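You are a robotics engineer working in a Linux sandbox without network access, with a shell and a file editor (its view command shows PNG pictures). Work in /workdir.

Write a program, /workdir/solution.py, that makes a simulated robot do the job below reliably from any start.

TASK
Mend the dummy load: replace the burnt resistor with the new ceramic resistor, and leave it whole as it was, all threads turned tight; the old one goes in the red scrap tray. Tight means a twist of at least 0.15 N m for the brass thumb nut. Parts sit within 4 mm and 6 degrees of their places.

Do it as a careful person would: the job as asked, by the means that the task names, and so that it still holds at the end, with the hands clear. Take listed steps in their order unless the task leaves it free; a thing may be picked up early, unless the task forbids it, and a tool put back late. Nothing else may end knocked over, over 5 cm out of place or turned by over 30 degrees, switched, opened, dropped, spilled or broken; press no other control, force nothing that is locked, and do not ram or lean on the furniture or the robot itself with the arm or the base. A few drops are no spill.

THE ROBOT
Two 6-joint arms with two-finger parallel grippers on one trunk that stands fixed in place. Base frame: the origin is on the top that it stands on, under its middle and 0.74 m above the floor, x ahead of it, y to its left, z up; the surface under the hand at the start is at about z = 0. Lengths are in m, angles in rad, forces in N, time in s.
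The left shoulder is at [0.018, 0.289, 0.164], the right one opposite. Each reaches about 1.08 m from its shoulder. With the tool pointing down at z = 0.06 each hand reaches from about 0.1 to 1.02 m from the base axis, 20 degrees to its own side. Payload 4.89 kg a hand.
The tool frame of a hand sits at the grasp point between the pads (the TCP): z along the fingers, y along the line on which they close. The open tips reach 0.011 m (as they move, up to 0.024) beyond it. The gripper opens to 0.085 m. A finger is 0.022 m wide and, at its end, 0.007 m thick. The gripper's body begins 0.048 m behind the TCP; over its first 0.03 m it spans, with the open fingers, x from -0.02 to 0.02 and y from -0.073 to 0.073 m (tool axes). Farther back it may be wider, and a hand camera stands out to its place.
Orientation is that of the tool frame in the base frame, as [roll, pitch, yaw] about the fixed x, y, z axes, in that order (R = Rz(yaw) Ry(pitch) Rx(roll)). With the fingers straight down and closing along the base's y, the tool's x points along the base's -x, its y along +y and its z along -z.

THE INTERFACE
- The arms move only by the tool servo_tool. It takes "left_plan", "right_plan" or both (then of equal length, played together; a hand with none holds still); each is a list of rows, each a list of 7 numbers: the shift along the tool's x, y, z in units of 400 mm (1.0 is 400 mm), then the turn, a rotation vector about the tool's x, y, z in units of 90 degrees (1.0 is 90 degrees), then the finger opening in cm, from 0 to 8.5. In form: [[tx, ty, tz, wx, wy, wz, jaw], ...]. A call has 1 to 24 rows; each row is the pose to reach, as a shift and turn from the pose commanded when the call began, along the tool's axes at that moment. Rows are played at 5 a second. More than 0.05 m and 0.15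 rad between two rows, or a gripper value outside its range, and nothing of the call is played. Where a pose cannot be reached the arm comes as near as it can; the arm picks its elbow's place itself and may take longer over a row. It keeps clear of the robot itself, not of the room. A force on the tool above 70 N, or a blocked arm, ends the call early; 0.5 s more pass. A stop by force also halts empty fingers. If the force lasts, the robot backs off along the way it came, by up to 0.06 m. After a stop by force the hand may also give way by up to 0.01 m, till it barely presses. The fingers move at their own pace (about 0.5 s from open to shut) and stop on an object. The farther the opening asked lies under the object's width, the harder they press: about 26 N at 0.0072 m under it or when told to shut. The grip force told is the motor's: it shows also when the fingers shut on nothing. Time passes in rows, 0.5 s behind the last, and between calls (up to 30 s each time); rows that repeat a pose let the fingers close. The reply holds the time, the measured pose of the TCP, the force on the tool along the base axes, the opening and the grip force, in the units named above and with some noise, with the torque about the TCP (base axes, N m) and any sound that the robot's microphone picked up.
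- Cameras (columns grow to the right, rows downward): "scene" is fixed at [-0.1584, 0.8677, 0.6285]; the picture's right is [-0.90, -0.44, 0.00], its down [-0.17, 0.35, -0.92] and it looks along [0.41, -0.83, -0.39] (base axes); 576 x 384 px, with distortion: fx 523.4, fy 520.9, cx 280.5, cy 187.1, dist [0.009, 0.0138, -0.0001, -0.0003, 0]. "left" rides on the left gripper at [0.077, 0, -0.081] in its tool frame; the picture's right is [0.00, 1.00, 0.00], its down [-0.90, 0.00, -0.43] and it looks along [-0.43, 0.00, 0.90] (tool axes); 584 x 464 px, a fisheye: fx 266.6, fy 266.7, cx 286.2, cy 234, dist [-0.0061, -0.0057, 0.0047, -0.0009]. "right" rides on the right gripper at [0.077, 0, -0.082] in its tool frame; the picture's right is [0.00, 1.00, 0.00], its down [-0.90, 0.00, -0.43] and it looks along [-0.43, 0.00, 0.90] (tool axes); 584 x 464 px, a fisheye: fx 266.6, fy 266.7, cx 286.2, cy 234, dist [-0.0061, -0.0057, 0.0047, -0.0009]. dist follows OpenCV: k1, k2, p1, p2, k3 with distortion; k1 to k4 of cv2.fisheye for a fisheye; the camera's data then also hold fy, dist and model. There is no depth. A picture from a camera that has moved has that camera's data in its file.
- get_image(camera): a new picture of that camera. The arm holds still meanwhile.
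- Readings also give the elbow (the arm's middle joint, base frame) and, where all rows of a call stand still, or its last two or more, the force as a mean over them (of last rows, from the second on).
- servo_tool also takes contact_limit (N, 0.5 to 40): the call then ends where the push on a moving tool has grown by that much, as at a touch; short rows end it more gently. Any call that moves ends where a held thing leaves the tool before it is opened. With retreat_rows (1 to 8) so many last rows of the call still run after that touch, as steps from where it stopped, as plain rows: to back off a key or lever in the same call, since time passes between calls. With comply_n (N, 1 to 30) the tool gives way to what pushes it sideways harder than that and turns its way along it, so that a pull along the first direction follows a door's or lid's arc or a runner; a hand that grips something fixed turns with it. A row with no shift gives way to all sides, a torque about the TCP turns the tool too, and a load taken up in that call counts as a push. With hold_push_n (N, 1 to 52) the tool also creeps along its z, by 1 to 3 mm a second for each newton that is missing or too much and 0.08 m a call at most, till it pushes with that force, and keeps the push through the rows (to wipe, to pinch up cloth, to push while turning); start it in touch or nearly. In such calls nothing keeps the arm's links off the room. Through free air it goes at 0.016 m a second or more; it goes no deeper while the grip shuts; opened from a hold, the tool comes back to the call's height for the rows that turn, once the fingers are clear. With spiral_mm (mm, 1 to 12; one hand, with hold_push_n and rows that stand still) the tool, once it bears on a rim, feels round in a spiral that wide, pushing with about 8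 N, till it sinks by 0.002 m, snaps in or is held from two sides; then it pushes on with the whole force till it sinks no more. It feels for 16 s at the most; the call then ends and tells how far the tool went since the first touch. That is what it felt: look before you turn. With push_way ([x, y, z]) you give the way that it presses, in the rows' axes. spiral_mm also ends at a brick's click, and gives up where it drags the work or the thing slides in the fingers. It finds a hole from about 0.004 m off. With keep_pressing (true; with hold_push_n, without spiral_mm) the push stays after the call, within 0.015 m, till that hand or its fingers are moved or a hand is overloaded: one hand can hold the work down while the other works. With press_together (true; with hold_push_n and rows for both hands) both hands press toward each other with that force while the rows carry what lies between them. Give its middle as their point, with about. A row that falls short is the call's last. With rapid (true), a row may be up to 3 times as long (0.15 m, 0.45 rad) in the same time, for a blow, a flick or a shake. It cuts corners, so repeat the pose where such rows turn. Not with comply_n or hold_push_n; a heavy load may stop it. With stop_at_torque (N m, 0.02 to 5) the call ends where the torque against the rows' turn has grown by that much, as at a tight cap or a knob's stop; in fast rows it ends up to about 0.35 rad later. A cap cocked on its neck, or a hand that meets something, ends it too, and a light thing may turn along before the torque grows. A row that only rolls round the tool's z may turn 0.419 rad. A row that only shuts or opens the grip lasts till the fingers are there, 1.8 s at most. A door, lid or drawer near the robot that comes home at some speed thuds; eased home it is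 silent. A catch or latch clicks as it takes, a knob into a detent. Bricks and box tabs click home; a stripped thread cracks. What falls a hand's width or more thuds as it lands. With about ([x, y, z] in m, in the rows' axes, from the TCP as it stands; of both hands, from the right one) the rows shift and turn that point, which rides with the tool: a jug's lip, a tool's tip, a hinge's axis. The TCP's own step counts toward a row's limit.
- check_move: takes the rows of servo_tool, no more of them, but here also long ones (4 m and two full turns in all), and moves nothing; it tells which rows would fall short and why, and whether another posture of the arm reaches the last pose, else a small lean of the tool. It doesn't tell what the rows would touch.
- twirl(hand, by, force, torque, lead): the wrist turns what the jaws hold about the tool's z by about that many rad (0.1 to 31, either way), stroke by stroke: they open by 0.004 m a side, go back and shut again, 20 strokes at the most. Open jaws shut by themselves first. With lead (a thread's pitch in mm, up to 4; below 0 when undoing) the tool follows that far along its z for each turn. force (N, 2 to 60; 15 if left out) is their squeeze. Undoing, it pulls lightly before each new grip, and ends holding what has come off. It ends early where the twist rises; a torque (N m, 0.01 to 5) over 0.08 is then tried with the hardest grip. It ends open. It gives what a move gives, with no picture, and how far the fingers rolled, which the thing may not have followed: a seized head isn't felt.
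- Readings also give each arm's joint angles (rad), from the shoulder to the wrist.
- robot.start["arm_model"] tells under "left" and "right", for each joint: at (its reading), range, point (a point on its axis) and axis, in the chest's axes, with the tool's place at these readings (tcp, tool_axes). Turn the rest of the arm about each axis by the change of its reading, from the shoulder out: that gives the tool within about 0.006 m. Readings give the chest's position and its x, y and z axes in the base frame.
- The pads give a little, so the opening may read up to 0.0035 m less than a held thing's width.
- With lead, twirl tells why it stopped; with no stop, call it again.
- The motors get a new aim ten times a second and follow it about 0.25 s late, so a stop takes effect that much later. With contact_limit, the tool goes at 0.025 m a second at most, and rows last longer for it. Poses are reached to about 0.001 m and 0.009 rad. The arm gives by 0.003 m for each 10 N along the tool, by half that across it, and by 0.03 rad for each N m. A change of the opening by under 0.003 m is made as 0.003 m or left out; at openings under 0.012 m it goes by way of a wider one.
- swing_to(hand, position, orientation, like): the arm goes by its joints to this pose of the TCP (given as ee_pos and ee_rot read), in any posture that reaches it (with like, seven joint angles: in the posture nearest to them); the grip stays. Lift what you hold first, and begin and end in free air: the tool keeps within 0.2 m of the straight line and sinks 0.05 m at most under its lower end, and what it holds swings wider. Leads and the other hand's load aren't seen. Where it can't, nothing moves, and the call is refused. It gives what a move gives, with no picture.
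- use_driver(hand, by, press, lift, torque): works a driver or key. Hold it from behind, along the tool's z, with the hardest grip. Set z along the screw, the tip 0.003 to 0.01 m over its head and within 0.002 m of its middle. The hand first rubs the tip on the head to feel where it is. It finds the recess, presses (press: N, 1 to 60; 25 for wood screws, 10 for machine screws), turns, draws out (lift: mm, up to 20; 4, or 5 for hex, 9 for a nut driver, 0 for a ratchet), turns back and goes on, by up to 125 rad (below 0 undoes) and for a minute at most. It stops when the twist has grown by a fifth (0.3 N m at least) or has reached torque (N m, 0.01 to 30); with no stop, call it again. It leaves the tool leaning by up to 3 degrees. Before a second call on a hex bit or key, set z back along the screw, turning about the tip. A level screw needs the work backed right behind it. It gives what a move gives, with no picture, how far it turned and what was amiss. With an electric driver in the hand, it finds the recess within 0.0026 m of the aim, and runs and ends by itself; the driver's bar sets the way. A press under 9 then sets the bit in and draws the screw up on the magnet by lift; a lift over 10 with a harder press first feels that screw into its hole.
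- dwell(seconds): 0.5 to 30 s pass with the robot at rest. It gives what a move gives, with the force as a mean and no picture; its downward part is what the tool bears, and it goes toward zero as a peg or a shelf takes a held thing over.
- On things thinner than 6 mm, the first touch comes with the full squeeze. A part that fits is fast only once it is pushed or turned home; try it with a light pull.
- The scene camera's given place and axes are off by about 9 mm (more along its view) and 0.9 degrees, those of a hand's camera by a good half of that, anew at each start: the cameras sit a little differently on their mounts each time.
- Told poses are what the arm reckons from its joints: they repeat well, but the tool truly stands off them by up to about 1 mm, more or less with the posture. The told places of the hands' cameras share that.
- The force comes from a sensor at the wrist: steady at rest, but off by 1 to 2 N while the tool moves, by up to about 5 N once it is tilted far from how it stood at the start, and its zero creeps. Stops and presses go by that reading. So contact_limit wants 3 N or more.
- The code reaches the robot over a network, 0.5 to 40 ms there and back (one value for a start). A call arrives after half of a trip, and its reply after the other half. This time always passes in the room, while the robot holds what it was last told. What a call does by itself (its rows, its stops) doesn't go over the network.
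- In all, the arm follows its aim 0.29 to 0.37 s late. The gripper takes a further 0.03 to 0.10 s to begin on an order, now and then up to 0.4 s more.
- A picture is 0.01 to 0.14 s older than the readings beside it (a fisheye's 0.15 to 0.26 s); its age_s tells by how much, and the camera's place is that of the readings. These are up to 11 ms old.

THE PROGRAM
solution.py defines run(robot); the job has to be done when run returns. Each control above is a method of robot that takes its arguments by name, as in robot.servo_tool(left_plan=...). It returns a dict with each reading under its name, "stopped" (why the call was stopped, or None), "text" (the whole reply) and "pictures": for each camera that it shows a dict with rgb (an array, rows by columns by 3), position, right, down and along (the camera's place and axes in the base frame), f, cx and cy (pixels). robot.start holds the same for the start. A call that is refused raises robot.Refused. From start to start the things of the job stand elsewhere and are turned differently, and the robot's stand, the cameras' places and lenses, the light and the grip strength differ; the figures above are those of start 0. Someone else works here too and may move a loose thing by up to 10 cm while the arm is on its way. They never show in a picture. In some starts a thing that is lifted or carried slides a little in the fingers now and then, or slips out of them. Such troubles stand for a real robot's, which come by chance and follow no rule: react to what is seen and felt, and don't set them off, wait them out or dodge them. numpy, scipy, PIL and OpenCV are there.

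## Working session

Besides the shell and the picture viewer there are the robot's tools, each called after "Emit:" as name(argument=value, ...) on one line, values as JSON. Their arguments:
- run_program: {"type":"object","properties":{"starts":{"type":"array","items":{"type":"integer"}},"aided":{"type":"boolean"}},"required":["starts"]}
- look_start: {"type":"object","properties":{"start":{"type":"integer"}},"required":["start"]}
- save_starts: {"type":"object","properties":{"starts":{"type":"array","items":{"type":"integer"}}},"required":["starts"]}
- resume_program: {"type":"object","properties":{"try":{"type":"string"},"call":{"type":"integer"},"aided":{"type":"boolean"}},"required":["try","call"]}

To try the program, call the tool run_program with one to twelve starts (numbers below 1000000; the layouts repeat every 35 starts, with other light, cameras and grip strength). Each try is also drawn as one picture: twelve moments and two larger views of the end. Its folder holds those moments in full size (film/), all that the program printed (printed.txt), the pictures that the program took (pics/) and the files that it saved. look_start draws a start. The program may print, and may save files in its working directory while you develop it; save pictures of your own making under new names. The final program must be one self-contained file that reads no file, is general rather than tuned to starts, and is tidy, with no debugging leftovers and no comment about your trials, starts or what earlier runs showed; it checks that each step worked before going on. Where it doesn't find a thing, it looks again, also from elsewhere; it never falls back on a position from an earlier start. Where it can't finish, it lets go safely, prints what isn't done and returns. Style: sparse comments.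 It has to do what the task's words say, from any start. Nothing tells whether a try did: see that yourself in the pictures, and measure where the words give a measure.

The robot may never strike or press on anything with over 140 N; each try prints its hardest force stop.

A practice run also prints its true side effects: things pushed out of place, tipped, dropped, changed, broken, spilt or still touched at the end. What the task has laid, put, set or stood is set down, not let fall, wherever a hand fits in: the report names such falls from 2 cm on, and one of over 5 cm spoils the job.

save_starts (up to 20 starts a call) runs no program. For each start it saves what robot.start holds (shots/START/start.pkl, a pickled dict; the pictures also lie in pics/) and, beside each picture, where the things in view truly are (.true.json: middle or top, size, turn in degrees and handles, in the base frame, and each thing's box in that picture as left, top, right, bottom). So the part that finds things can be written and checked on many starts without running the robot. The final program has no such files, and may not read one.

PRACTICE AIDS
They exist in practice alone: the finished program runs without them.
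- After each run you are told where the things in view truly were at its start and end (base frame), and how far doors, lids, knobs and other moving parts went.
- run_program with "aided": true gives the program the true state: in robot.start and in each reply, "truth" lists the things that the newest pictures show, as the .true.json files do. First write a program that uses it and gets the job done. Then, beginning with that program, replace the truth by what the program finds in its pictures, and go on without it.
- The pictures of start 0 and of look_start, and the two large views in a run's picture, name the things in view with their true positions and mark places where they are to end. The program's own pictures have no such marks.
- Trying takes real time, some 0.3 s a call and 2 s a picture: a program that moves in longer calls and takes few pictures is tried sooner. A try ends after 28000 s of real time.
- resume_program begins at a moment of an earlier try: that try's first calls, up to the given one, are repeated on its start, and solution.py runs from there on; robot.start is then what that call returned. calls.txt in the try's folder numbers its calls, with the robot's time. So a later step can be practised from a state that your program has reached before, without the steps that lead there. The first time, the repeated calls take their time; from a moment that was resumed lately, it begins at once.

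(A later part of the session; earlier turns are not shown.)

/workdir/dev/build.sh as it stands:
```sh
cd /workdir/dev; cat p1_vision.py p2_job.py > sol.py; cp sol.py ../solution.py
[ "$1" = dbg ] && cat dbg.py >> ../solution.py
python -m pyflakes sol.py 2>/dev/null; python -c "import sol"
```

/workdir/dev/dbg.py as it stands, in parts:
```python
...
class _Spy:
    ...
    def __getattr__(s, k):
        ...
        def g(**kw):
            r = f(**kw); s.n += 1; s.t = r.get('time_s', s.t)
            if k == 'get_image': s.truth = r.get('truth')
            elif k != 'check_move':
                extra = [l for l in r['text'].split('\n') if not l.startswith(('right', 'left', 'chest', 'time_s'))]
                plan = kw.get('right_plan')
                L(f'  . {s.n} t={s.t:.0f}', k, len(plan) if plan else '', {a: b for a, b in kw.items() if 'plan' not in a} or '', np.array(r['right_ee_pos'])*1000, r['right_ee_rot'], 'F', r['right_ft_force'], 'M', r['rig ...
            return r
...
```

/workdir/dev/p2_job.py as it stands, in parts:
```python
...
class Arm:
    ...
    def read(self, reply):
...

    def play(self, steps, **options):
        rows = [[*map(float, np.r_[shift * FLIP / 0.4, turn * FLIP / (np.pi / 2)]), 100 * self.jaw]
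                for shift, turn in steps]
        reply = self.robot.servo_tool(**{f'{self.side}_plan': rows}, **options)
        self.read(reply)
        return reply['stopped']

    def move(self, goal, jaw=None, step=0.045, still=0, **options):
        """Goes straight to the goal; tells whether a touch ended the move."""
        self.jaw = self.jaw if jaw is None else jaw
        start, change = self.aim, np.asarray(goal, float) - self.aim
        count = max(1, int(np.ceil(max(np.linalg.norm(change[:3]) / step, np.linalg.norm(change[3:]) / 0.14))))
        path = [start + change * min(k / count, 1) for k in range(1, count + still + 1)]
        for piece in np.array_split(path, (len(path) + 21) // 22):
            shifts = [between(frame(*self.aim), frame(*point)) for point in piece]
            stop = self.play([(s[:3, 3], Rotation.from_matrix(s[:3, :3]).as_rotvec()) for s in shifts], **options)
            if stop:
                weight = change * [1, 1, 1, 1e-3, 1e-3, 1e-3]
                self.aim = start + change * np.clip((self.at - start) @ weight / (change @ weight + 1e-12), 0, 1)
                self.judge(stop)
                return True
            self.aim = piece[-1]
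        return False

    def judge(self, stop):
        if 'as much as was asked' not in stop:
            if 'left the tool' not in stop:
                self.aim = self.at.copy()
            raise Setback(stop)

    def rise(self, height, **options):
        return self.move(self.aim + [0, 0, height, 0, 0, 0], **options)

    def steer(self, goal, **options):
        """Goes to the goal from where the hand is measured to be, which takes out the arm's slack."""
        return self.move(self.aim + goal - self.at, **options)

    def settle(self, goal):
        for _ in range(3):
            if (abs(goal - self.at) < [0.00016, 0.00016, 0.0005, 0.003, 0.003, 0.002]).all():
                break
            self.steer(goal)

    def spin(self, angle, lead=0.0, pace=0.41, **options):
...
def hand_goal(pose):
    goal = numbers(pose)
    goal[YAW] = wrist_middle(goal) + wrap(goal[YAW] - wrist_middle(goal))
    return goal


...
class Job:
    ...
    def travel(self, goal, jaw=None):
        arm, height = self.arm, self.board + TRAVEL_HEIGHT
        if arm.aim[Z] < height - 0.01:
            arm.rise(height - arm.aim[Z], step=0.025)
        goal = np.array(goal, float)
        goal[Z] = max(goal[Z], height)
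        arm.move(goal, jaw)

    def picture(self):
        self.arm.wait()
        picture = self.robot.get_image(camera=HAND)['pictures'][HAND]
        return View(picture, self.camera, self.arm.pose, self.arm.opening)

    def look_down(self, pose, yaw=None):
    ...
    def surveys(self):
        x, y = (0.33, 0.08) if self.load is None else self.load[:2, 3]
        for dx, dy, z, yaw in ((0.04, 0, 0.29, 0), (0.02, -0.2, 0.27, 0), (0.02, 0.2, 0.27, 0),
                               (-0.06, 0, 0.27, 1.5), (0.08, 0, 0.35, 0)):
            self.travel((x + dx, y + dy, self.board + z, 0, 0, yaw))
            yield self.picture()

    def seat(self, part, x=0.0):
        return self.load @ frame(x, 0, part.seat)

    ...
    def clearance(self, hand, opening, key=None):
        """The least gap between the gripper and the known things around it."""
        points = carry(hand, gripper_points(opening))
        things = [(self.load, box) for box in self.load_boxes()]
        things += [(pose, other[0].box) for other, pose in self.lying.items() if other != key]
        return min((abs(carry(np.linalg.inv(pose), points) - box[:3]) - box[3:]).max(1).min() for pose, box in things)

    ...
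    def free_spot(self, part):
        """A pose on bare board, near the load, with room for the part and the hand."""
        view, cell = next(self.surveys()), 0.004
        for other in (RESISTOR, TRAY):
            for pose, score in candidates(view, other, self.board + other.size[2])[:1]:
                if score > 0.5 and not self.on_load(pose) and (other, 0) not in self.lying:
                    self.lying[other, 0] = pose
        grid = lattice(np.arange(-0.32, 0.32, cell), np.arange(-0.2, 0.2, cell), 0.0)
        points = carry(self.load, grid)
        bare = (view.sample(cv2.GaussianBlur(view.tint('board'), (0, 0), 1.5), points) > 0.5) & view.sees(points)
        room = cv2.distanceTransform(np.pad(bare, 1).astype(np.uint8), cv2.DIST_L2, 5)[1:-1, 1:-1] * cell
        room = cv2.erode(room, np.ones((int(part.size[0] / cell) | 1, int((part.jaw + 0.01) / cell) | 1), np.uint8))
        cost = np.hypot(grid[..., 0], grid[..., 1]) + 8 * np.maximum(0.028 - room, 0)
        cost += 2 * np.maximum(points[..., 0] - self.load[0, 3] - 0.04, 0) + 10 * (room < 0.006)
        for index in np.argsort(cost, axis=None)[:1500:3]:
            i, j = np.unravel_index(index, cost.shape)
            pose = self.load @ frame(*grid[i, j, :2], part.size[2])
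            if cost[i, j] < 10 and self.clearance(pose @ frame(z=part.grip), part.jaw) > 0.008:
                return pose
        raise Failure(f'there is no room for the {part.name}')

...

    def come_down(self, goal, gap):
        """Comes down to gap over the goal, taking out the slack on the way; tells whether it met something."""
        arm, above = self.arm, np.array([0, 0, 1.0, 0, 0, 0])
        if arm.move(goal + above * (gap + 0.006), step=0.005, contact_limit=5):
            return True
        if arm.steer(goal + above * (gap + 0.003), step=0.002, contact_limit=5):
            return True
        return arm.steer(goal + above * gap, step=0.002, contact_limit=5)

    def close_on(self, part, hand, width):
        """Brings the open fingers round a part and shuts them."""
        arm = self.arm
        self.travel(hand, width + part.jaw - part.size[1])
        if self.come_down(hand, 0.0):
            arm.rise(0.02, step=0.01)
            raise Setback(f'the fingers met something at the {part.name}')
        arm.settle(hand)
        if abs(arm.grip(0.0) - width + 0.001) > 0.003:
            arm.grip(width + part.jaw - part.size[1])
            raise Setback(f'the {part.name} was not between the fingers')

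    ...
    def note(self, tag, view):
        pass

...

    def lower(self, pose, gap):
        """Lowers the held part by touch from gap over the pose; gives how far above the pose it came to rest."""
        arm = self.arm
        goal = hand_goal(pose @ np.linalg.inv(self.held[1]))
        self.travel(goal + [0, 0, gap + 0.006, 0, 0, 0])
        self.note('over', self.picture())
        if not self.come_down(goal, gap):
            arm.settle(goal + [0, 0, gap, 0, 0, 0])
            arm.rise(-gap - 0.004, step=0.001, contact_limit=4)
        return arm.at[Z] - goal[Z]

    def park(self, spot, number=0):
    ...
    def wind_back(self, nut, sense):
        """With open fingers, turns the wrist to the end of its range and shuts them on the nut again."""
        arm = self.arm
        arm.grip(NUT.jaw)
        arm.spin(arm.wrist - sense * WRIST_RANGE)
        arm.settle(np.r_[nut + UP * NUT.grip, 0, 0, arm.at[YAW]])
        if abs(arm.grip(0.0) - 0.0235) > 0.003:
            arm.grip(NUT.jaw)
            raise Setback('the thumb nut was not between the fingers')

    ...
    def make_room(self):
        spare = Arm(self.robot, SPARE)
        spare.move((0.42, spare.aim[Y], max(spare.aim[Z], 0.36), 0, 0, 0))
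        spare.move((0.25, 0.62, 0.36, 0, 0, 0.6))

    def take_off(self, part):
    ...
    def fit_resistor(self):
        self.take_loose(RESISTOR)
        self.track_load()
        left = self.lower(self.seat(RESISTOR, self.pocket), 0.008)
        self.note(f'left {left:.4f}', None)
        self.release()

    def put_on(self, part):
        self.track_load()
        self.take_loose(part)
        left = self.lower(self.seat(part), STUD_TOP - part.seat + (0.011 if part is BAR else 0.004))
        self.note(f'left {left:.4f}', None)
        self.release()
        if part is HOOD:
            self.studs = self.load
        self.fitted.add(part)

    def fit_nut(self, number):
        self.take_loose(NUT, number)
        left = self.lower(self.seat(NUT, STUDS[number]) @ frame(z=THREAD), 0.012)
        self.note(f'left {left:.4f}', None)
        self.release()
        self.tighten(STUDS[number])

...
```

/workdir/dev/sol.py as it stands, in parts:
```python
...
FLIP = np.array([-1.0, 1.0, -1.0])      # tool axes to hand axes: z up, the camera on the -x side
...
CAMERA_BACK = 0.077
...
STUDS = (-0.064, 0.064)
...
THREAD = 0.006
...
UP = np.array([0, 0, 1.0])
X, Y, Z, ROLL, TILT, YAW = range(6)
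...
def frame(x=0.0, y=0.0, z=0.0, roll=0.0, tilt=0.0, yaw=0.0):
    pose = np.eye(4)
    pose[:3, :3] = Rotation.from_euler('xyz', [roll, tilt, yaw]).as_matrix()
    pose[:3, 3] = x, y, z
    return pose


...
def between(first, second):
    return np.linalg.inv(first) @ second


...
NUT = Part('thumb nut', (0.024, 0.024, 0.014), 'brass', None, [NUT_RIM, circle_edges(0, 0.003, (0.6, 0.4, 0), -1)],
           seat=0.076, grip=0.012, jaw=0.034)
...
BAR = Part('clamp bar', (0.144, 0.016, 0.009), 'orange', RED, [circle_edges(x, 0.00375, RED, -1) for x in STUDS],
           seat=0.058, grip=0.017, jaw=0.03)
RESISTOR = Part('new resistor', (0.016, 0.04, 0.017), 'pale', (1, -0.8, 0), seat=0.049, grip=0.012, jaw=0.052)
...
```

```bash
cd /workdir && python - <<'E'
import re
p='dev/p2_job.py'; s=open(p).read()
def rep(a,b):
    global s
    assert s.count(a)==1,(s.count(a),a)
    s=s.replace(a,b)
rep('''    def play(self, steps, **options):
        rows = [[*map(float, np.r_[shift * FLIP / 0.4, turn * FLIP / (np.pi / 2)]), 100 * self.jaw]
                for shift, turn in steps]
        reply = self.robot.servo_tool(**{f'{self.side}_plan': rows}, **options)
        self.read(reply)
        return reply['stopped']
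''','''    def plan(self, steps):
        return {f'{self.side}_plan': [[*map(float, np.r_[shift * FLIP / 0.4, turn * FLIP / (np.pi / 2)]), 100 * self.jaw]
                                      for shift, turn in steps]}

    def steps_to(self, points):
        shifts = [between(frame(*self.aim), frame(*point)) for point in points]
        return [(shift[:3, 3], Rotation.from_matrix(shift[:3, :3]).as_rotvec()) for shift in shifts]

    def reaches(self, *points):
        return 'fall short' not in self.robot.check_move(**self.plan(self.steps_to(points)))['text']

    def play(self, steps, **options):
        reply = self.robot.servo_tool(**self.plan(steps), **options)
        self.read(reply)
        return reply['stopped'] or ('out of reach' if 'out of reach' in reply['text'] else None)
''')
rep('''            shifts = [between(frame(*self.aim), frame(*point)) for point in piece]
            stop = self.play([(s[:3, 3], Rotation.from_matrix(s[:3, :3]).as_rotvec()) for s in shifts], **options)
''','''            stop = self.play(self.steps_to(piece), **options)
''')
rep('''    def steer(self, goal, **options):
        """Goes to the goal from where the hand is measured to be, which takes out the arm's slack."""
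        return self.move(self.aim + goal - self.at, **options)

    def settle(self, goal):
        for _ in range(3):
            if (abs(goal - self.at) < [0.00016, 0.00016, 0.0005, 0.003, 0.003, 0.002]).all():
                break
            self.steer(goal)
''','''    def settle(self, goal, tolerance=0.0003, lever=0.0):
        """The joints stick and slip, so the hand comes in afresh till it rests near enough to the goal."""
        for attempt in range(12):
            miss = goal - self.at
            if np.hypot(*miss[:2]) + lever * abs(miss[YAW]) < tolerance * (1 + attempt / 16):
                return
            self.aim -= 0.3 * (self.at - self.aim) * 0 
            target = self.aim + (goal - self.aim if attempt == 0 else 0) + 0.3 * miss
            stop = self.play(self.steps_to([target + [0.002, -0.001, 0.002, 0, 0, 0.15 * lever], target]))
            self.aim = target
            if stop:
                self.judge(stop)
''')
rep('''            self.aim -= 0.3 * (self.at - self.aim) * 0 
            target = self.aim + (goal - self.aim if attempt == 0 else 0) + 0.3 * miss
''','''            target = self.aim + 0.35 * miss
''')
rep('''    def come_down(self, goal, gap):
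        """Comes down to gap over the goal, taking out the slack on the way; tells whether it met something."""
        arm, above = self.arm, np.array([0, 0, 1.0, 0, 0, 0])
        if arm.move(goal + above * (gap + 0.006), step=0.005, contact_limit=5):
            return True
        if arm.steer(goal + above * (gap + 0.003), step=0.002, contact_limit=5):
            return True
        return arm.steer(goal + above * gap, step=0.002, contact_limit=5)

''','')
rep('''        if self.come_down(hand, 0.0):
''','''        if arm.move(hand, step=0.005, contact_limit=5):
''')
rep('''        arm.settle(hand)
''','''        arm.settle(hand, 0.0006)
''')
rep('''        arm.settle(np.r_[nut + UP * NUT.grip, 0, 0, arm.at[YAW]])
''','''        hand = np.r_[nut + UP * NUT.grip, 0, 0, arm.aim[YAW]]
        arm.move(hand)
        arm.settle(hand, 0.0006)
''')
rep('''        if not self.come_down(goal, gap):
            arm.settle(goal + [0, 0, gap, 0, 0, 0])
            arm.rise(-gap - 0.004, step=0.001, contact_limit=4)
        return arm.at[Z] - goal[Z]
''','''        if arm.move(goal + [0, 0, gap, 0, 0, 0], step=0.005, contact_limit=4):
            self.note('early touch', None)
            return arm.at[Z] - goal[Z]
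        for dx, dy in ((0, 0), (0, 0), (0, 0), (1, 0), (-1, 0), (0, 1), (0, -1), (0, 0)) if fine else ((0, 0),):
            start = goal + [0.0007 * dx, 0.0007 * dy, gap, 0, 0, 0]
            if fine:
                arm.move(start, step=0.004)
                arm.settle(start, *((0.0003,) if self.held[0] in (NUT, RESISTOR) else (0.00045, STUDS[1])))
            arm.rise(-gap - 0.004, step=0.001, contact_limit=4)
            self.note(f'down {(arm.at - goal) * 1000} F {arm.force}', None)
            if arm.at[Z] - goal[Z] < 0.002:
                break
        return arm.at[Z] - goal[Z]
''')
rep("def lower(self, pose, gap):","def lower(self, pose, gap, fine=False):")
rep("self.lower(self.seat(RESISTOR, self.pocket), 0.008)","self.lower(self.seat(RESISTOR, self.pocket), 0.008, True)")
rep("(0.011 if part is BAR else 0.004))","(0.011 if part is BAR else 0.004), True)")
rep("@ frame(z=THREAD), 0.012)","@ frame(z=THREAD), 0.012, True)")
rep('''        spare.move((0.42, spare.aim[Y], max(spare.aim[Z], 0.36), 0, 0, 0))
        spare.move((0.25, 0.62, 0.36, 0, 0, 0.6))
''','''        for x, y, z, yaw in ((0.42, spare.aim[Y], 0.4, 0), (0.4, 0.53, 0.5, 0.6), (0.22, 0.62, 0.62, 1.3),
                             (0.06, 0.63, 0.66, 2.0)):
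            spare.move((x, y, z, 0, 0, yaw))
''')
rep('''            if cost[i, j] < 10 and self.clearance(pose @ frame(z=part.grip), part.jaw) > 0.008:
                return pose
''','''            hand = pose @ frame(z=part.grip)
            if cost[i, j] < 10 and self.clearance(hand, part.jaw) > 0.008:
                if self.arm.reaches(hand_goal(hand @ frame(CAMERA_BACK, 0, 0.1)), hand_goal(hand)):
                    return pose
''')
rep('''        arm.move(goal, jaw)

''','''        arm.move(goal, jaw)
        if (abs(arm.aim - arm.at) > [0.0015, 0.0015, 0.002, 0.015, 0.015, 0.015]).any():
            self.note(f'resync {(arm.aim - arm.at) * 1000}', None)
            arm.aim = arm.at.copy()
            arm.move(goal)

''')
rep('''            self.travel((x + dx, y + dy, self.board + z, 0, 0, yaw))
            yield self.picture()
''','''            goal = np.array([x + dx, y + dy, self.board + z, 0, 0, yaw])
            if self.arm.reaches(goal):
                self.travel(goal)
                yield self.picture()
''')
open(p,'w').write(s)
p='dev/dbg.py'; s=open(p).read()
rep("if not l.startswith(('right', 'left', 'chest', 'time_s'))","if not l.startswith(('right_', 'left_', 'chest', 'time_s', 'right joints allow', 'left joints allow'))")
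rep("'|'.join(extra)[:300])","'|'.join(extra).replace('changed by as much as was asked; the commanded pose now lies on the row', '~')[:200])")
open(p,'w').write(s)
E
sh dev/build.sh dbg
```

```text
(no output)
```

Emit:
run_program(starts=[0,1,9,14,21,30,31,33], aided=true)

```text
start 0: the program ran to its end; ended at 901 s after 664 calls; force stops 0; side effects: load nut is still touched; picture: runs/020_start0/film.png
truly, at the start (base frame, m): ceramic resistor middle [0.438, -0.095, 0.019], turned 76.0 degrees; grey vented hood middle [0.33, 0.03, 0.057], turned -90.0 degrees; brass thumb nut middle [0.33, 0.094, 0.079], turned -90.0 degrees; brass thumb nut middle [0.33, -0.034, 0.079], turned -90.0 degrees; red scrap tray top [0.255, -0.185, 0.014], turned -90.0 degrees; dummy load leaflet middle [0.583, -0.036, 0.133], turned -92.0 degrees; finned heat sink middle [0.329, 0.021, 0.049], turned -90.0 degrees; green job board middle [0.32, 0.03, 0.012], turned -90.0 degrees; red scrap tray middle [0.255, -0.185, 0.022], turned -90.0 degrees
truly, at the end (base frame, m): ceramic resistor middle [0.337, -0.055, 0.051], turned 95.0 degrees; grey vented hood middle [0.333, -0.018, 0.057], turned -85.0 degrees; brass thumb nut middle [0.23, -0.031, 0.017], turned -88.0 degrees; brass thumb nut middle [0.339, -0.081, 0.079], turned -116.0 degrees; burnt resistor middle [0.256, -0.188, 0.023], turned -180.0 degrees; red scrap tray top [0.256, -0.186, 0.014], turned -90.0 degrees; finned heat sink middle [0.333, -0.027, 0.049], turned -85.0 degrees; green job board middle [0.32, 0.029, 0.012], turned -90.0 degrees; red scrap tray middle [0.256, -0.186, 0.022], turned -90.0 degrees; dummy load leaflet middle [0.583, -0.036, 0.133], turned -92.0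 degrees
CRASH = f(**kw); s.n += 1; s.t = r.get('time_s', s.t)
           ~~~~~~~~~~~~^^
Refused: row 1 steps farther than a row can; nothing moved

start 1: the program ran to its end; ended at 856 s after 613 calls; force stops 0; side effects: none; picture: runs/020_start1/film.png
truly, at the start (base frame, m): ceramic resistor middle [0.388, 0.033, 0.019], turned 64.0 degrees; grey vented hood middle [0.28, 0.08, 0.057], turned -90.0 degrees; brass thumb nut middle [0.28, 0.144, 0.079], turned -90.0 degrees; brass thumb nut middle [0.28, 0.016, 0.079], turned -90.0 degrees; red scrap tray top [0.205, -0.135, 0.014], turned -90.0 degrees; dummy load leaflet middle [0.54, 0.057, 0.133], turned -89.0 degrees
truly, at the end (base frame, m): ceramic resistor middle [0.277, 0.03, 0.051], turned 89.0 degrees; grey vented hood middle [0.277, 0.069, 0.057], turned -91.0 degrees; brass thumb nut middle [0.28, 0.169, 0.017], turned 115.0 degrees; brass thumb nut middle [0.277, 0.004, 0.079], turned -118.0 degrees; burnt resistor middle [0.204, -0.136, 0.023], turned -180.0 degrees; red scrap tray top [0.205, -0.135, 0.014], turned -90.0 degrees; finned heat sink middle [0.277, 0.059, 0.049], turned -91.0 degrees; green job board middle [0.27, 0.08, 0.012], turned -90.0 degrees; dummy load leaflet middle [0.54, 0.057, 0.133], turned -89.0 degrees; duster middle [0.252, 0.551, 0.018], its own corners [[0.182, 0.526, 0.001], [0.13, 0.578, 0.007], [0.4, 0.556, 0.001], [0.278, 0.436, 0.001]], 28% lying open; red scrap tray middle [0.205, -0.135, 0.022], turned -90.0 degrees
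CRASH                            ~~~~~~~~~~~~^^^
  File "solution.py", line 841, in fit_nut
    self.tighten(STUDS[number])
    ~~~~~~~~~~~~^^^^^^^^^^^^^^^
  File "solution.py", line 766, in tighten
    raise Setback('the thumb nut is not on its stud')
<run_path>.Setback: the thumb nut is not on its stud

start 9: the program ran to its end; ended at 263 s after 249 calls; force stops 0; side effects: none; picture: runs/020_start9/film.png
truly, at the start (base frame, m): ceramic resistor middle [0.372, -0.035, 0.019], turned 97.0 degrees; grey vented hood middle [0.33, 0.18, 0.057], turned -90.0 degrees; brass thumb nut middle [0.33, 0.244, 0.079], turned -90.0 degrees; brass thumb nut middle [0.33, 0.116, 0.079], turned -90.0 degrees; red scrap tray top [0.255, -0.035, 0.014], turned -90.0 degrees; dummy load leaflet middle [0.596, 0.147, 0.133], turned -90.0 degrees; finned heat sink middle [0.33, 0.171, 0.049], turned -90.0 degrees; green job board middle [0.32, 0.18, 0.012], turned -90.0 degrees; red scrap tray middle [0.255, -0.035, 0.022], turned -90.0 degrees
truly, at the end (base frame, m): ceramic resistor middle [0.372, -0.035, 0.019], turned 97.0 degrees; grey vented hood middle [0.33, 0.179, 0.057], turned -90.0 degrees; brass thumb nut middle [0.234, 0.07, 0.017], turned -125.0 degrees; brass thumb nut middle [0.23, 0.17, 0.017], turned -88.0 degrees; red scrap tray top [0.255, -0.035, 0.014], turned -90.0 degrees; finned heat sink middle [0.329, 0.17, 0.049], turned -90.0 degrees; green job board middle [0.32, 0.18, 0.012], turned -90.0 degrees; dummy load leaflet middle [0.596, 0.147, 0.133], turned -90.0 degrees; red scrap tray middle [0.255, -0.035, 0.022], turned -90.0 degrees
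CRASH e_off(HOOD)),
                                    ~~~~~~~~~~~~~^^^^^^
  File "solution.py", line 797, in take_off
    spot = self.free_spot(part)
  File "solution.py", line 629, in free_spot
    raise Failure(f'there is no room for the {part.name}')
<run_path>.Failure: there is no room for the hood

start 14: the program ran to its end; ended at 524 s after 342 calls; force stops 0; side effects: none; picture: runs/020_start14/film.png
truly, at the start (base frame, m): ceramic resistor middle [0.414, 0.134, 0.019], turned 68.0 degrees; grey vented hood middle [0.33, 0.08, 0.057], turned -90.0 degrees; brass thumb nut middle [0.33, 0.144, 0.079], turned -90.0 degrees; brass thumb nut middle [0.33, 0.016, 0.079], turned -90.0 degrees; red scrap tray top [0.255, -0.135, 0.014], turned -90.0 degrees; dummy load leaflet middle [0.581, -0.001, 0.133], turned -92.0 degrees; red scrap tray middle [0.255, -0.135, 0.022], turned -90.0 degrees
truly, at the end (base frame, m): ceramic resistor middle [0.329, 0.041, 0.051], turned -90.0 degrees; orange clamp bar middle [0.329, 0.079, 0.064], turned -90.0 degrees; grey vented hood middle [0.329, 0.273, 0.025], turned -90.0 degrees; brass thumb nut middle [0.23, 0.134, 0.017], turned -90.0 degrees; brass thumb nut middle [0.229, 0.078, 0.017], turned -66.0 degrees; burnt resistor middle [0.256, -0.136, 0.023], turned -180.0 degrees; red scrap tray top [0.255, -0.135, 0.014], turned -90.0 degrees; dummy load leaflet middle [0.581, -0.001, 0.133], turned -92.0 degrees; red scrap tray middle [0.255, -0.135, 0.022], turned -90.0 degrees; finned heat sink middle [0.329, 0.07, 0.049], turned -90.0 degrees; green job board middle [0.32, 0.08, 0.012], turned -90.0 degrees
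CRASH lution.py", line 828, in put_on
    self.take_loose(part)
    ~~~~~~~~~~~~~~~^^^^^^
  File "solution.py", line 695, in take_loose
    pose = self.find(part, number)
  File "solution.py", line 595, in find
    raise Failure(f'the {part.name} was not found')
<run_path>.Failure: the hood was not found

start 21: the program ran to its end; ended at 892 s after 664 calls; force stops 0; side effects: none; picture: runs/020_start21/film.png
truly, at the start (base frame, m): ceramic resistor middle [0.409, -0.02, 0.019], turned -161.0 degrees; grey vented hood middle [0.33, -0.02, 0.057], turned -90.0 degrees; brass thumb nut middle [0.33, 0.044, 0.079], turned -90.0 degrees; brass thumb nut middle [0.33, -0.084, 0.079], turned -90.0 degrees; red scrap tray top [0.255, -0.235, 0.014], turned -90.0 degrees; dummy load leaflet middle [0.593, -0.021, 0.133], turned -89.0 degrees; finned heat sink middle [0.33, -0.029, 0.049], turned -90.0 degrees; green job board middle [0.32, -0.02, 0.012], turned -90.0 degrees; red scrap tray middle [0.255, -0.235, 0.022], turned -90.0 degrees
truly, at the end (base frame, m): ceramic resistor middle [0.331, -0.061, 0.051], turned -90.0 degrees; grey vented hood middle [0.331, -0.024, 0.057], turned -91.0 degrees; brass thumb nut middle [0.42, 0.241, 0.017], turned -83.0 degrees; brass thumb nut middle [0.331, -0.088, 0.079], turned -104.0 degrees; burnt resistor middle [0.258, -0.236, 0.023], turned -180.0 degrees; red scrap tray top [0.255, -0.235, 0.014], turned -90.0 degrees; finned heat sink middle [0.33, -0.033, 0.049], turned -90.0 degrees; green job board middle [0.32, -0.02, 0.012], turned -90.0 degrees; dummy load leaflet middle [0.593, -0.021, 0.133], turned -89.0 degrees; red scrap tray middle [0.255, -0.235, 0.022], turned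 -90.0 degrees; duster middle [0.302, 0.451, 0.018], its own corners [[0.232, 0.426, 0.001], [0.18, 0.478, 0.007], [0.45, 0.456, 0.001], [0.328, 0.336, 0.001]], 28% lying open
CRASH    ~~~~~~~~~~~~^^^^^^^^^^^^^^^
  File "solution.py", line 785, in tighten
    self.wind_back(nut, -1)
    ~~~~~~~~~~~~~~^^^^^^^^^
  File "solution.py", line 727, in wind_back
    raise Setback('the thumb nut was not between the fingers')
<run_path>.Setback: the thumb nut was not between the fingers

start 30: the program ran to its end; ended at 862 s after 649 calls; force stops 0; side effects: load nut is still touched; picture: runs/020_start30/film.png
truly, at the start (base frame, m): ceramic resistor middle [0.459, -0.023, 0.019], turned 4.0 degrees; grey vented hood middle [0.38, -0.02, 0.057], turned -90.0 degrees; brass thumb nut middle [0.38, 0.044, 0.079], turned -90.0 degrees; brass thumb nut middle [0.38, -0.084, 0.079], turned -90.0 degrees; red scrap tray top [0.305, -0.235, 0.014], turned -90.0 degrees; dummy load leaflet middle [0.629, -0.004, 0.133], turned -91.0 degrees; finned heat sink middle [0.38, -0.029, 0.049], turned -90.0 degrees; red scrap tray middle [0.305, -0.235, 0.022], turned -90.0 degrees; green job board middle [0.37, -0.02, 0.012], turned -90.0 degrees
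truly, at the end (base frame, m): ceramic resistor middle [0.394, -0.105, 0.05], turned 95.0 degrees; grey vented hood middle [0.391, -0.066, 0.057], turned -85.0 degrees; brass thumb nut middle [0.332, 0.116, 0.017], turned -69.0 degrees; brass thumb nut middle [0.396, -0.131, 0.079], turned -175.0 degrees; burnt resistor middle [0.307, -0.236, 0.022], turned -180.0 degrees; red scrap tray top [0.306, -0.235, 0.014], turned -90.0 degrees; finned heat sink middle [0.391, -0.076, 0.049], turned -85.0 degrees; green job board middle [0.371, -0.02, 0.012], turned -90.0 degrees; red scrap tray middle [0.306, -0.235, 0.022], turned -90.0 degrees; dummy load leaflet middle [0.629, -0.004, 0.133], turned -91.0 degrees
CRASH = f(**kw); s.n += 1; s.t = r.get('time_s', s.t)
           ~~~~~~~~~~~~^^
Refused: row 1 steps farther than a row can; nothing moved

start 31: the program ran to its end; ended at 350 s after 326 calls; force stops 0; side effects: none; picture: runs/020_start31/film.png
truly, at the start (base frame, m): ceramic resistor middle [0.408, 0.256, 0.019], turned 151.0 degrees; grey vented hood middle [0.33, 0.18, 0.057], turned -90.0 degrees; brass thumb nut middle [0.33, 0.244, 0.079], turned -90.0 degrees; brass thumb nut middle [0.33, 0.116, 0.079], turned -90.0 degrees; red scrap tray top [0.255, -0.035, 0.014], turned -90.0 degrees; dummy load leaflet middle [0.598, 0.103, 0.133], turned -91.0 degrees; finned heat sink middle [0.33, 0.171, 0.049], turned -90.0 degrees; duster middle [0.302, 0.651, 0.018], its own corners [[0.232, 0.626, 0.001], [0.18, 0.678, 0.007], [0.45, 0.656, 0.001], [0.328, 0.536, 0.001]], 28% lying open; red scrap tray middle [0.255, -0.035, 0.022], turned -90.0 degrees
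truly, at the end (base frame, m): ceramic resistor middle [0.33, 0.217, 0.051], turned -90.0 degrees; ceramic resistor middle [0.33, 0.179, 0.051], turned -90.0 degrees; ceramic resistor middle [0.408, 0.256, 0.019], turned 151.0 degrees; orange clamp bar middle [0.34, 0.359, 0.015], turned -89.0 degrees; grey vented hood middle [0.35, -0.019, 0.025], turned -90.0 degrees; brass thumb nut middle [0.229, 0.107, 0.017], turned -86.0 degrees; brass thumb nut middle [0.229, 0.17, 0.017], turned -76.0 degrees; burnt resistor middle [0.255, -0.036, 0.023], turned -180.0 degrees; red scrap tray top [0.255, -0.035, 0.014], turned -90.0 degrees; finned heat sink middle [0.329, 0.17, 0.049], turned -90.0 degrees; green job board middle [0.32, 0.18, 0.012], turned -90.0 degrees; dummy load leaflet middle [0.598, 0.103, 0.133], turned -91.0 degrees; duster middle [0.302, 0.651, 0.018], its own corners [[0.232, 0.626, 0.001], [0.18, 0.678, 0.007], [0.45, 0.656, 0.001], [0.328, 0.536, 0.001]], 28% lying open; red scrap tray middle [0.255, -0.035, 0.022], turned -90.0 degrees
CRASH "solution.py", line 820, in fit_resistor
    self.take_loose(RESISTOR)
    ~~~~~~~~~~~~~~~^^^^^^^^^^
  File "solution.py", line 713, in take_loose
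    raise Failure(f'there is no room for the fingers round the {part.name}')
<run_path>.Failure: there is no room for the fingers round the new resistor

start 33: the program ran to its end; ended at 270 s after 158 calls; force stops 0; side effects: none; picture: runs/020_start33/film.png
truly, at the start (base frame, m): ceramic resistor middle [0.365, 0.152, 0.019], turned 41.0 degrees; grey vented hood middle [0.28, 0.08, 0.057], turned -90.0 degrees; brass thumb nut middle [0.28, 0.144, 0.079], turned -90.0 degrees; brass thumb nut middle [0.28, 0.016, 0.079], turned -90.0 degrees; red scrap tray top [0.205, -0.135, 0.014], turned -90.0 degrees; dummy load leaflet middle [0.541, 0.036, 0.133], turned -88.0 degrees; duster middle [0.252, 0.551, 0.018], its own corners [[0.182, 0.526, 0.001], [0.13, 0.578, 0.007], [0.4, 0.556, 0.001], [0.278, 0.436, 0.001]], 28% lying open
truly, at the end (base frame, m): ceramic resistor middle [0.365, 0.152, 0.019], turned 41.0 degrees; grey vented hood middle [0.28, 0.079, 0.057], turned -90.0 degrees; brass thumb nut middle [0.179, 0.018, 0.017], turned -126.0 degrees; brass thumb nut middle [0.18, 0.079, 0.017], turned -84.0 degrees; red scrap tray top [0.205, -0.135, 0.014], turned -90.0 degrees; finned heat sink middle [0.279, 0.07, 0.049], turned -90.0 degrees; green job board middle [0.27, 0.08, 0.012], turned -90.0 degrees; red scrap tray middle [0.205, -0.135, 0.022], turned -90.0 degrees; dummy load leaflet middle [0.541, 0.036, 0.133], turned -88.0 degrees
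CRASH ^^^^^^^^^^^^^^^^^^^^^^^^^^^^
  File "solution.py", line 394, in move
    self.judge(stop)
    ~~~~~~~~~~^^^^^^
  File "solution.py", line 403, in judge
    raise Setback(stop)
<run_path>.Setback: stopped in row 6 (right hand): the held thing left the tool; the commanded pose is now the measured one
```

```bash
cd /workdir; awk '/STEP fitting the first nut/{f=1} f' runs/020_start0/log.txt | grep -v '^PIC' | cut -c1-215 | sed -n 1,75p
```

```text
NOTE STEP fitting the first nut t=519 call=319 
  . 320 t=520 servo_tool 3  [328.2  26.9 135.5] [-3.14, 0.0, -1.567] F [-0.9, 0.1, -0.2] M [0.01, -0.11, -0.01] op 0.0725 0.1 j7 -0.803 
  . 321 t=522 servo_tool 3  [228.3 105.7 135.1] [-3.138, -0.003, -1.567] F [-0.4, 0.0, 0.0] M [0.05, -0.05, -0.02] op 0.0725 0.0 j7 -0.557 
  . 322 t=522 dwell  {'seconds': 0.5} [228.6 105.7 135. ] [-3.14, 0.0, -1.567] F [-0.9, -0.3, -0.2] M [0.08, -0.11, -0.01] op 0.0725 0.1 j7 -0.559 
  fit 86 [228.4  28.2  24.3   0.    0.    0. ] -> [228.9  27.9  24.3   0.    0.    0. ] 1.0 
  . 324 t=524 servo_tool 2  [228.8  27.4 135.1] [-3.14, 0.003, -1.568] F [-0.4, 0.0, -0.3] M [0.0, -0.02, -0.02] op 0.0343 0.1 j7 -0.648 
  . 325 t=528 servo_tool 20 {'contact_limit': 5} [228.7  27.5  36.2] [-3.14, 0.0, -1.567] F [-0.6, -0.6, 0.5] M [0.1, -0.07, -0.01] op 0.0343 0.0 j7 -0.648 
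  . 326 t=530 servo_tool 2  [228.8  27.4  36.3] [-3.14, 0.0, -1.567] F [-0.3, -0.6, 0.9] M [0.08, -0.06, 0.0] op 0.0244 25.5 j7 -0.648 
  . 327 t=531 dwell  {'seconds': 0.5} [228.8  27.5  36.3] [-3.14, 0.0, -1.567] F [-0.5, -0.6, 0.7] M [0.09, -0.07, 0.0] op 0.0244 25.7 j7 -0.648 
NOTE grasp t=531 call=328 [  0.5   0.  -12.    0.    0.    0. ]
  . 329 t=532 servo_tool 2 {'contact_limit': 5} [228.8  27.4  44.3] [-3.14, 0.0, -1.567] F [-0.7, 0.0, -0.8] M [0.01, -0.08, -0.03] op 0.0244 25.5 j7 -0.648 
  . 330 t=533 servo_tool 4  [228.7  27.2 135.4] [-3.14, 0.0, -1.567] F [-0.6, -0.6, -1.0] M [0.09, -0.08, -0.04] op 0.0244 26.0 j7 -0.648 
  . 331 t=534 servo_tool 3  [328.2 -37.1 135.2] [-3.141, 0.0, -1.567] F [-1.2, -0.1, 0.0] M [0.02, -0.14, -0.01] op 0.0244 25.8 j7 -0.904 
  . 332 t=536 dwell  {'seconds': 0.5} [328.  -36.9 135.1] [-3.14, 0.0, -1.567] F [-1.3, 0.3, -0.2] M [-0.03, -0.14, -0.01] op 0.0244 26.0 j7 -0.904 
NOTE over t=536 call=333 [  0.5   0.  -12.    0.    0.    0. ]
  . 334 t=537 servo_tool 4 {'contact_limit': 4} [327.9 -37.  115.9] [-3.14, 0.0, -1.567] F [-0.9, -0.7, -0.1] M [0.13, -0.1, 0.0] op 0.0244 25.6 j7 -0.904 
  . 335 t=538 servo_tool 1  [328.  -36.9 115.9] [-3.14, 0.0, -1.567] F [-0.8, -0.7, -0.1] M [0.14, -0.1, 0.0] op 0.0244 25.8 j7 -0.904 
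  . 336 t=539 servo_tool 2  [328.1 -37.4 116.2] [-3.14, 0.0, -1.567] F [-0.4, 0.3, -0.7] M [-0.02, -0.05, -0.02] op 0.0244 25.8 j7 -0.906 
  . 337 t=540 servo_tool 2  [328.8 -36.5 116.5] [-3.14, 0.0, -1.567] F [-0.4, -0.3, -0.2] M [0.06, -0.04, 0.0] op 0.0244 25.5 j7 -0.904 
  . 338 t=541 servo_tool 2  [328.  -37.  115.8] [-3.14, 0.0, -1.567] F [-0.7, -0.6, -0.5] M [0.1, -0.08, -0.03] op 0.0244 25.7 j7 -0.904 
  . 339 t=542 servo_tool 2  [328.4 -36.7 116.3] [-3.14, 0.0, -1.576] F [-0.4, -0.1, 0.3] M [0.04, -0.05, -0.02] op 0.0244 25.4 j7 -0.895 
  . 340 t=546 servo_tool 16 {'contact_limit': 4} [328.6 -36.5 104.3] [-3.14, 0.0, -1.578] F [-0.6, -0.2, -0.1] M [0.06, -0.09, -0.08] op 0.024 25.9 j7 -0.894 stopped in row 14 (right hand): the force on the tool ~'s
NOTE down [ 0.28  0.26 -0.   -1.59  0.01 -7.29] F [-0.6 -0.2 -0.1] t=546 call=340 [  0.5   0.  -12.    0.    0.    0. ]
NOTE left -0.0000 t=546 call=340 [  0.5   0.  -12.    0.    0.    0. ]
  . 341 t=547 servo_tool 2  [328.6 -36.5 104.3] [-3.14, 0.0, -1.578] F [-0.6, -0.1, 0.0] M [0.05, -0.07, -0.01] op 0.034 0.1 j7 -0.894 
  . 342 t=548 servo_tool 2  [328.4 -36.9 135.1] [-3.14, 0.0, -1.578] F [-0.3, -0.3, -0.9] M [0.07, -0.01, -0.04] op 0.034 0.0 j7 -0.894 
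  . 343 t=549 servo_tool 2  [328.3  40.5 135.6] [-3.14, -0.003, -1.569] F [-0.3, -0.9, -0.2] M [0.15, -0.05, -0.02] op 0.034 0.0 j7 -0.78 
  . 344 t=550 dwell  {'seconds': 0.5} [328.4  40.1 135.6] [-3.14, 0.0, -1.569] F [-0.3, -0.7, 0.0] M [0.12, -0.05, -0.02] op 0.034 0.0 j7 -0.784 
  fit 66 [328.  -37.3  86.3   0.    0.   90. ] -> [328.3 -36.4  86.3   0.    0.   90. ] 1.0 
  . 346 t=554 servo_tool 14  [328.5 -36.8 135.6] [-3.137, -0.002, 0.323] F [-1.0, 0.0, -0.3] M [0.03, -0.12, -0.02] op 0.034 0.0 j7 -2.798 
  . 347 t=556 servo_tool 7 {'contact_limit': 5} [328.7 -36.6 104.6] [-3.138, 0.0, 0.321] F [-0.4, 0.2, 0.1] M [0.01, -0.03, 0.0] op 0.034 0.0 j7 -2.794 
  . 348 t=557 servo_tool 2  [328.5 -35.9 105.1] [-3.135, 0.0, 0.319] F [-1.5, 2.6, 0.8] M [0.08, 0.01, -0.06] op 0.024 25.8 j7 -2.793 
  . 349 t=558 servo_tool 1  [328.5 -35.9 105.1] [-3.135, 0.0, 0.319] F [-2.5, 2.6, 2.3] M [0.05, -0.03, -0.07] op 0.024 25.7 j7 -2.793 
  . 350 t=559 dwell  {'seconds': 0.5} [328.5 -35.9 105.1] [-3.135, 0.0, 0.319] F [-2.4, 2.5, 2.5] M [0.06, -0.03, -0.07] op 0.024 25.6 j7 -2.793 
  . 351 t=564 servo_tool 14 {'stop_at_torque': 0.06} [328.3 -36.  104.2] [-3.14, -0.003, 0.937] F [-2.6, 2.8, 2.5] M [0.03, -0.05, 0.0] op 0.024 25.8 j7 2.875 
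  . 352 t=565 dwell  {'seconds': 0.5} [328.3 -36.  104.2] [-3.14, -0.003, 0.936] F [-2.5, 2.5, 2.4] M [0.07, -0.02, 0.0] op 0.024 25.6 j7 2.875 
NOTE twist 0.90 0.070 -0.070 t=565 call=352 
  . 353 t=567 servo_tool 2  [328.3 -35.9 104.2] [-3.14, -0.002, 0.936] F [-0.5, -0.1, -0.3] M [0.03, -0.06, -0.02] op 0.034 0.1 j7 2.875 
  . 354 t=571 servo_tool 15  [328.6 -36.4 102.7] [3.138, 0.0, 0.408] F [-1.1, -0.4, -0.1] M [0.07, -0.13, -0.01] op 0.034 0.1 j7 -2.878 
  . 355 t=572 servo_tool 1  [328.7 -36.5 103.7] [3.138, 0.0, 0.407] F [-1.1, -0.6, 0.0] M [0.1, -0.12, -0.03] op 0.034 0.1 j7 -2.876 
  . 356 t=573 servo_tool 2  [328.4 -36.  104. ] [3.14, 0.0, 0.407] F [-2.9, 3.5, -0.4] M [0.04, -0.17, -0.04] op 0.0244 25.8 j7 -2.876 
  . 357 t=574 dwell  {'seconds': 0.5} [328.4 -36.  104. ] [3.14, 0.0, 0.407] F [-2.6, 3.1, -0.4] M [0.1, -0.14, -0.04] op 0.0244 25.5 j7 -2.876 
  . 358 t=575 servo_tool 3  [328.4 -36.  104. ] [3.142, 0.0, 0.258] F [-2.5, 3.6, 0.3] M [0.0, -0.14, 0.0] op 0.0244 26.5 j7 -2.728 
  . 359 t=576 dwell  {'seconds': 0.5} [328.4 -36.  104. ] [3.14, 0.0, 0.258] F [-2.6, 3.5, 0.0] M [0.0, -0.15, -0.01] op 0.0244 25.6 j7 -2.728 
NOTE twist 0.93 0.030 -0.040 t=576 call=359 
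  . 360 t=580 servo_tool 14 {'stop_at_torque': 0.06} [328.8 -35.6 103.2] [3.141, -0.007, 0.932] F [1.2, 4.2, -0.1] M [0.1, -0.06, 0.0] op 0.024 25.4 j7 2.88 
  . 361 t=581 dwell  {'seconds': 0.5} [328.8 -35.6 103.2] [-3.14, -0.005, 0.925] F [0.0, 4.6, -0.3] M [0.11, -0.23, -0.02] op 0.024 25.7 j7 2.885 
NOTE twist 1.82 0.020 -0.040 t=581 call=361 
  . 362 t=583 servo_tool 2  [328.8 -35.6 103.2] [-3.141, -0.005, 0.924] F [-0.6, 0.0, -0.2] M [0.01, -0.07, -0.03] op 0.034 0.0 j7 2.889 
  . 363 t=586 servo_tool 15  [328.3 -36.6 102.5] [3.142, 0.0, 0.419] F [-1.0, -0.8, -0.3] M [0.14, -0.13, -0.03] op 0.034 0.0 j7 -2.89 
  . 364 t=587 servo_tool 1  [328.4 -36.6 102.6] [-3.14, -0.002, 0.417] F [-0.6, -0.1, -0.3] M [0.04, -0.07, -0.03] op 0.034 0.1 j7 -2.889 
  . 365 t=589 servo_tool 2  [328.2 -36.2 102.7] [-3.138, -0.002, 0.417] F [-2.2, 2.0, 0.8] M [0.09, -0.1, -0.01] op 0.0244 25.6 j7 -2.889 
  . 366 t=590 dwell  {'seconds': 0.5} [328.2 -36.2 102.7] [-3.138, -0.002, 0.417] F [-1.9, 1.6, 0.5] M [0.14, -0.06, -0.02] op 0.0244 26.2 j7 -2.889 
  . 367 t=595 servo_tool 15 {'stop_at_torque': 0.06} [328.2 -36.2 101.9] [3.14, 0.0, 0.932] F [-0.8, 0.0, 0.2] M [0.01, -0.08, 0.0] op 0.0244 25.4 j7 2.88 
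  . 368 t=596 dwell  {'seconds': 0.5} [328.2 -36.2 101.9] [3.14, 0.0, 0.93] F [-1.0, -0.3, -0.1] M [0.04, -0.11, -0.01] op 0.0244 25.7 j7 2.882 
NOTE twist 2.74 0.010 -0.020 t=596 call=368 
  . 369 t=598 servo_tool 2  [328.2 -36.2 101.9] [3.142, 0.0, 0.93] F [-0.6, -0.3, -0.2] M [0.06, -0.06, -0.02] op 0.0343 0.0 j7 2.882 
  . 370 t=601 servo_tool 15  [328.4 -36.5 101.5] [3.14, 0.0, 0.41] F [-0.5, -0.5, -0.1] M [0.09, -0.05, -0.03] op 0.0343 0.0 j7 -2.88 
  . 371 t=602 servo_tool 1  [328.4 -36.5 101.6] [3.14, 0.0, 0.41] F [-0.6, -0.5, 0.0] M [0.09, -0.07, -0.03] op 0.0343 0.1 j7 -2.882 
  . 372 t=604 servo_tool 2  [328.2 -36.1 101.7] [-3.141, 0.0, 0.41] F [-1.5, 1.6, 0.7] M [0.08, -0.02, -0.03] op 0.0248 25.6 j7 -2.882 
  . 373 t=604 dwell  {'seconds': 0.5} [328.2 -36.2 101.7] [-3.141, 0.0, 0.41] F [-1.7, 1.8, 0.0] M [0.05, -0.05, -0.02] op 0.0248 26.1 j7 -2.882 
  . 374 t=611 servo_tool 15 {'stop_at_torque': 0.06} [328.2 -36.  100.7] [3.141, 0.0, 0.93] F [-1.1, 0.0, 0.2] M [0.01, -0.13, -0.01] op 0.0248 26.2 j7 2.882 
  . 375 t=612 dwell  {'seconds': 0.5} [328.2 -36.  100.7] [3.141, 0.0, 0.93] F [-1.1, -0.5, -0.1] M [0.08, -0.14, -0.03] op 0.0248 26.0 j7 2.882 
NOTE twist 3.65 -0.010 -0.020 t=612 call=375 
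  . 376 t=613 servo_tool 2  [328.2 -36.  100.6] [3.141, 0.0, 0.93] F [-0.7, -0.1, -0.3] M [0.03, -0.08, -0.03] op 0.034 0.0 j7 2.882 
  . 377 t=617 servo_tool 15  [328.4 -36.3 100.8] [-3.14, 0.002, 0.41] F [-1.0, -0.6, -0.2] M [0.11, -0.12, -0.04] op 0.034 0.1 j7 -2.883 
  . 378 t=618 servo_tool 1  [328.4 -36.3 100.9] [-3.14, 0.002, 0.41] F [-0.8, -0.4, 0.1] M [0.08, -0.09, -0.05] op 0.034 0.0 j7 -2.883 
  . 379 t=619 servo_tool 2  [328.3 -36.1 101.1] [-3.14, 0.002, 0.41] F [-1.2, 0.8, 0.5] M [0.12, -0.05, -0.04] op 0.0248 26.6 j7 -2.883 
  . 380 t=620 dwell  {'seconds': 0.5} [328.3 -36.1 101.1] [-3.14, 0.002, 0.41] F [-1.6, 1.1, 0.5] M [0.1, -0.12, -0.04] op 0.0248 26.2 j7 -2.883 
  . 381 t=626 servo_tool 15 {'stop_at_torque': 0.06} [328.3 -36.  100.2] [-3.14, 0.002, 0.934] F [-1.1, -0.1, 0.1] M [0.0, -0.14, 0.0] op 0.0248 25.8 j7 2.878 
  . 382 t=626 dwell  {'seconds': 0.5} [328.3 -36.  100.2] [-3.14, 0.002, 0.932] F [-0.4, -0.4, 0.1] M [0.04, -0.05, -0.04] op 0.0248 26.1 j7 2.878 
NOTE twist 4.57 0.000 -0.040 t=626 call=382 
  . 383 t=628 servo_tool 2  [328.3 -36.  100.2] [-3.14, 0.002, 0.932] F [-0.7, -0.1, 0.1] M [0.04, -0.09, -0.03] op 0.034 0.0 j7 2.878 
  . 384 t=632 servo_tool 15  [328.4 -36.6  99.9] [-3.14, -0.002, 0.407] F [-0.9, -0.2, -0.1] M [0.03, -0.11, -0.03] op 0.034 0.0 j7 -2.88 
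  . 385 t=632 servo_tool 1  [328.3 -36.6  99.9] [-3.14, 0.0, 0.405] F [-1.0, 0.1, -0.3] M [-0.01, -0.13, -0.04] op 0.034 0.0 j7 -2.878 
```

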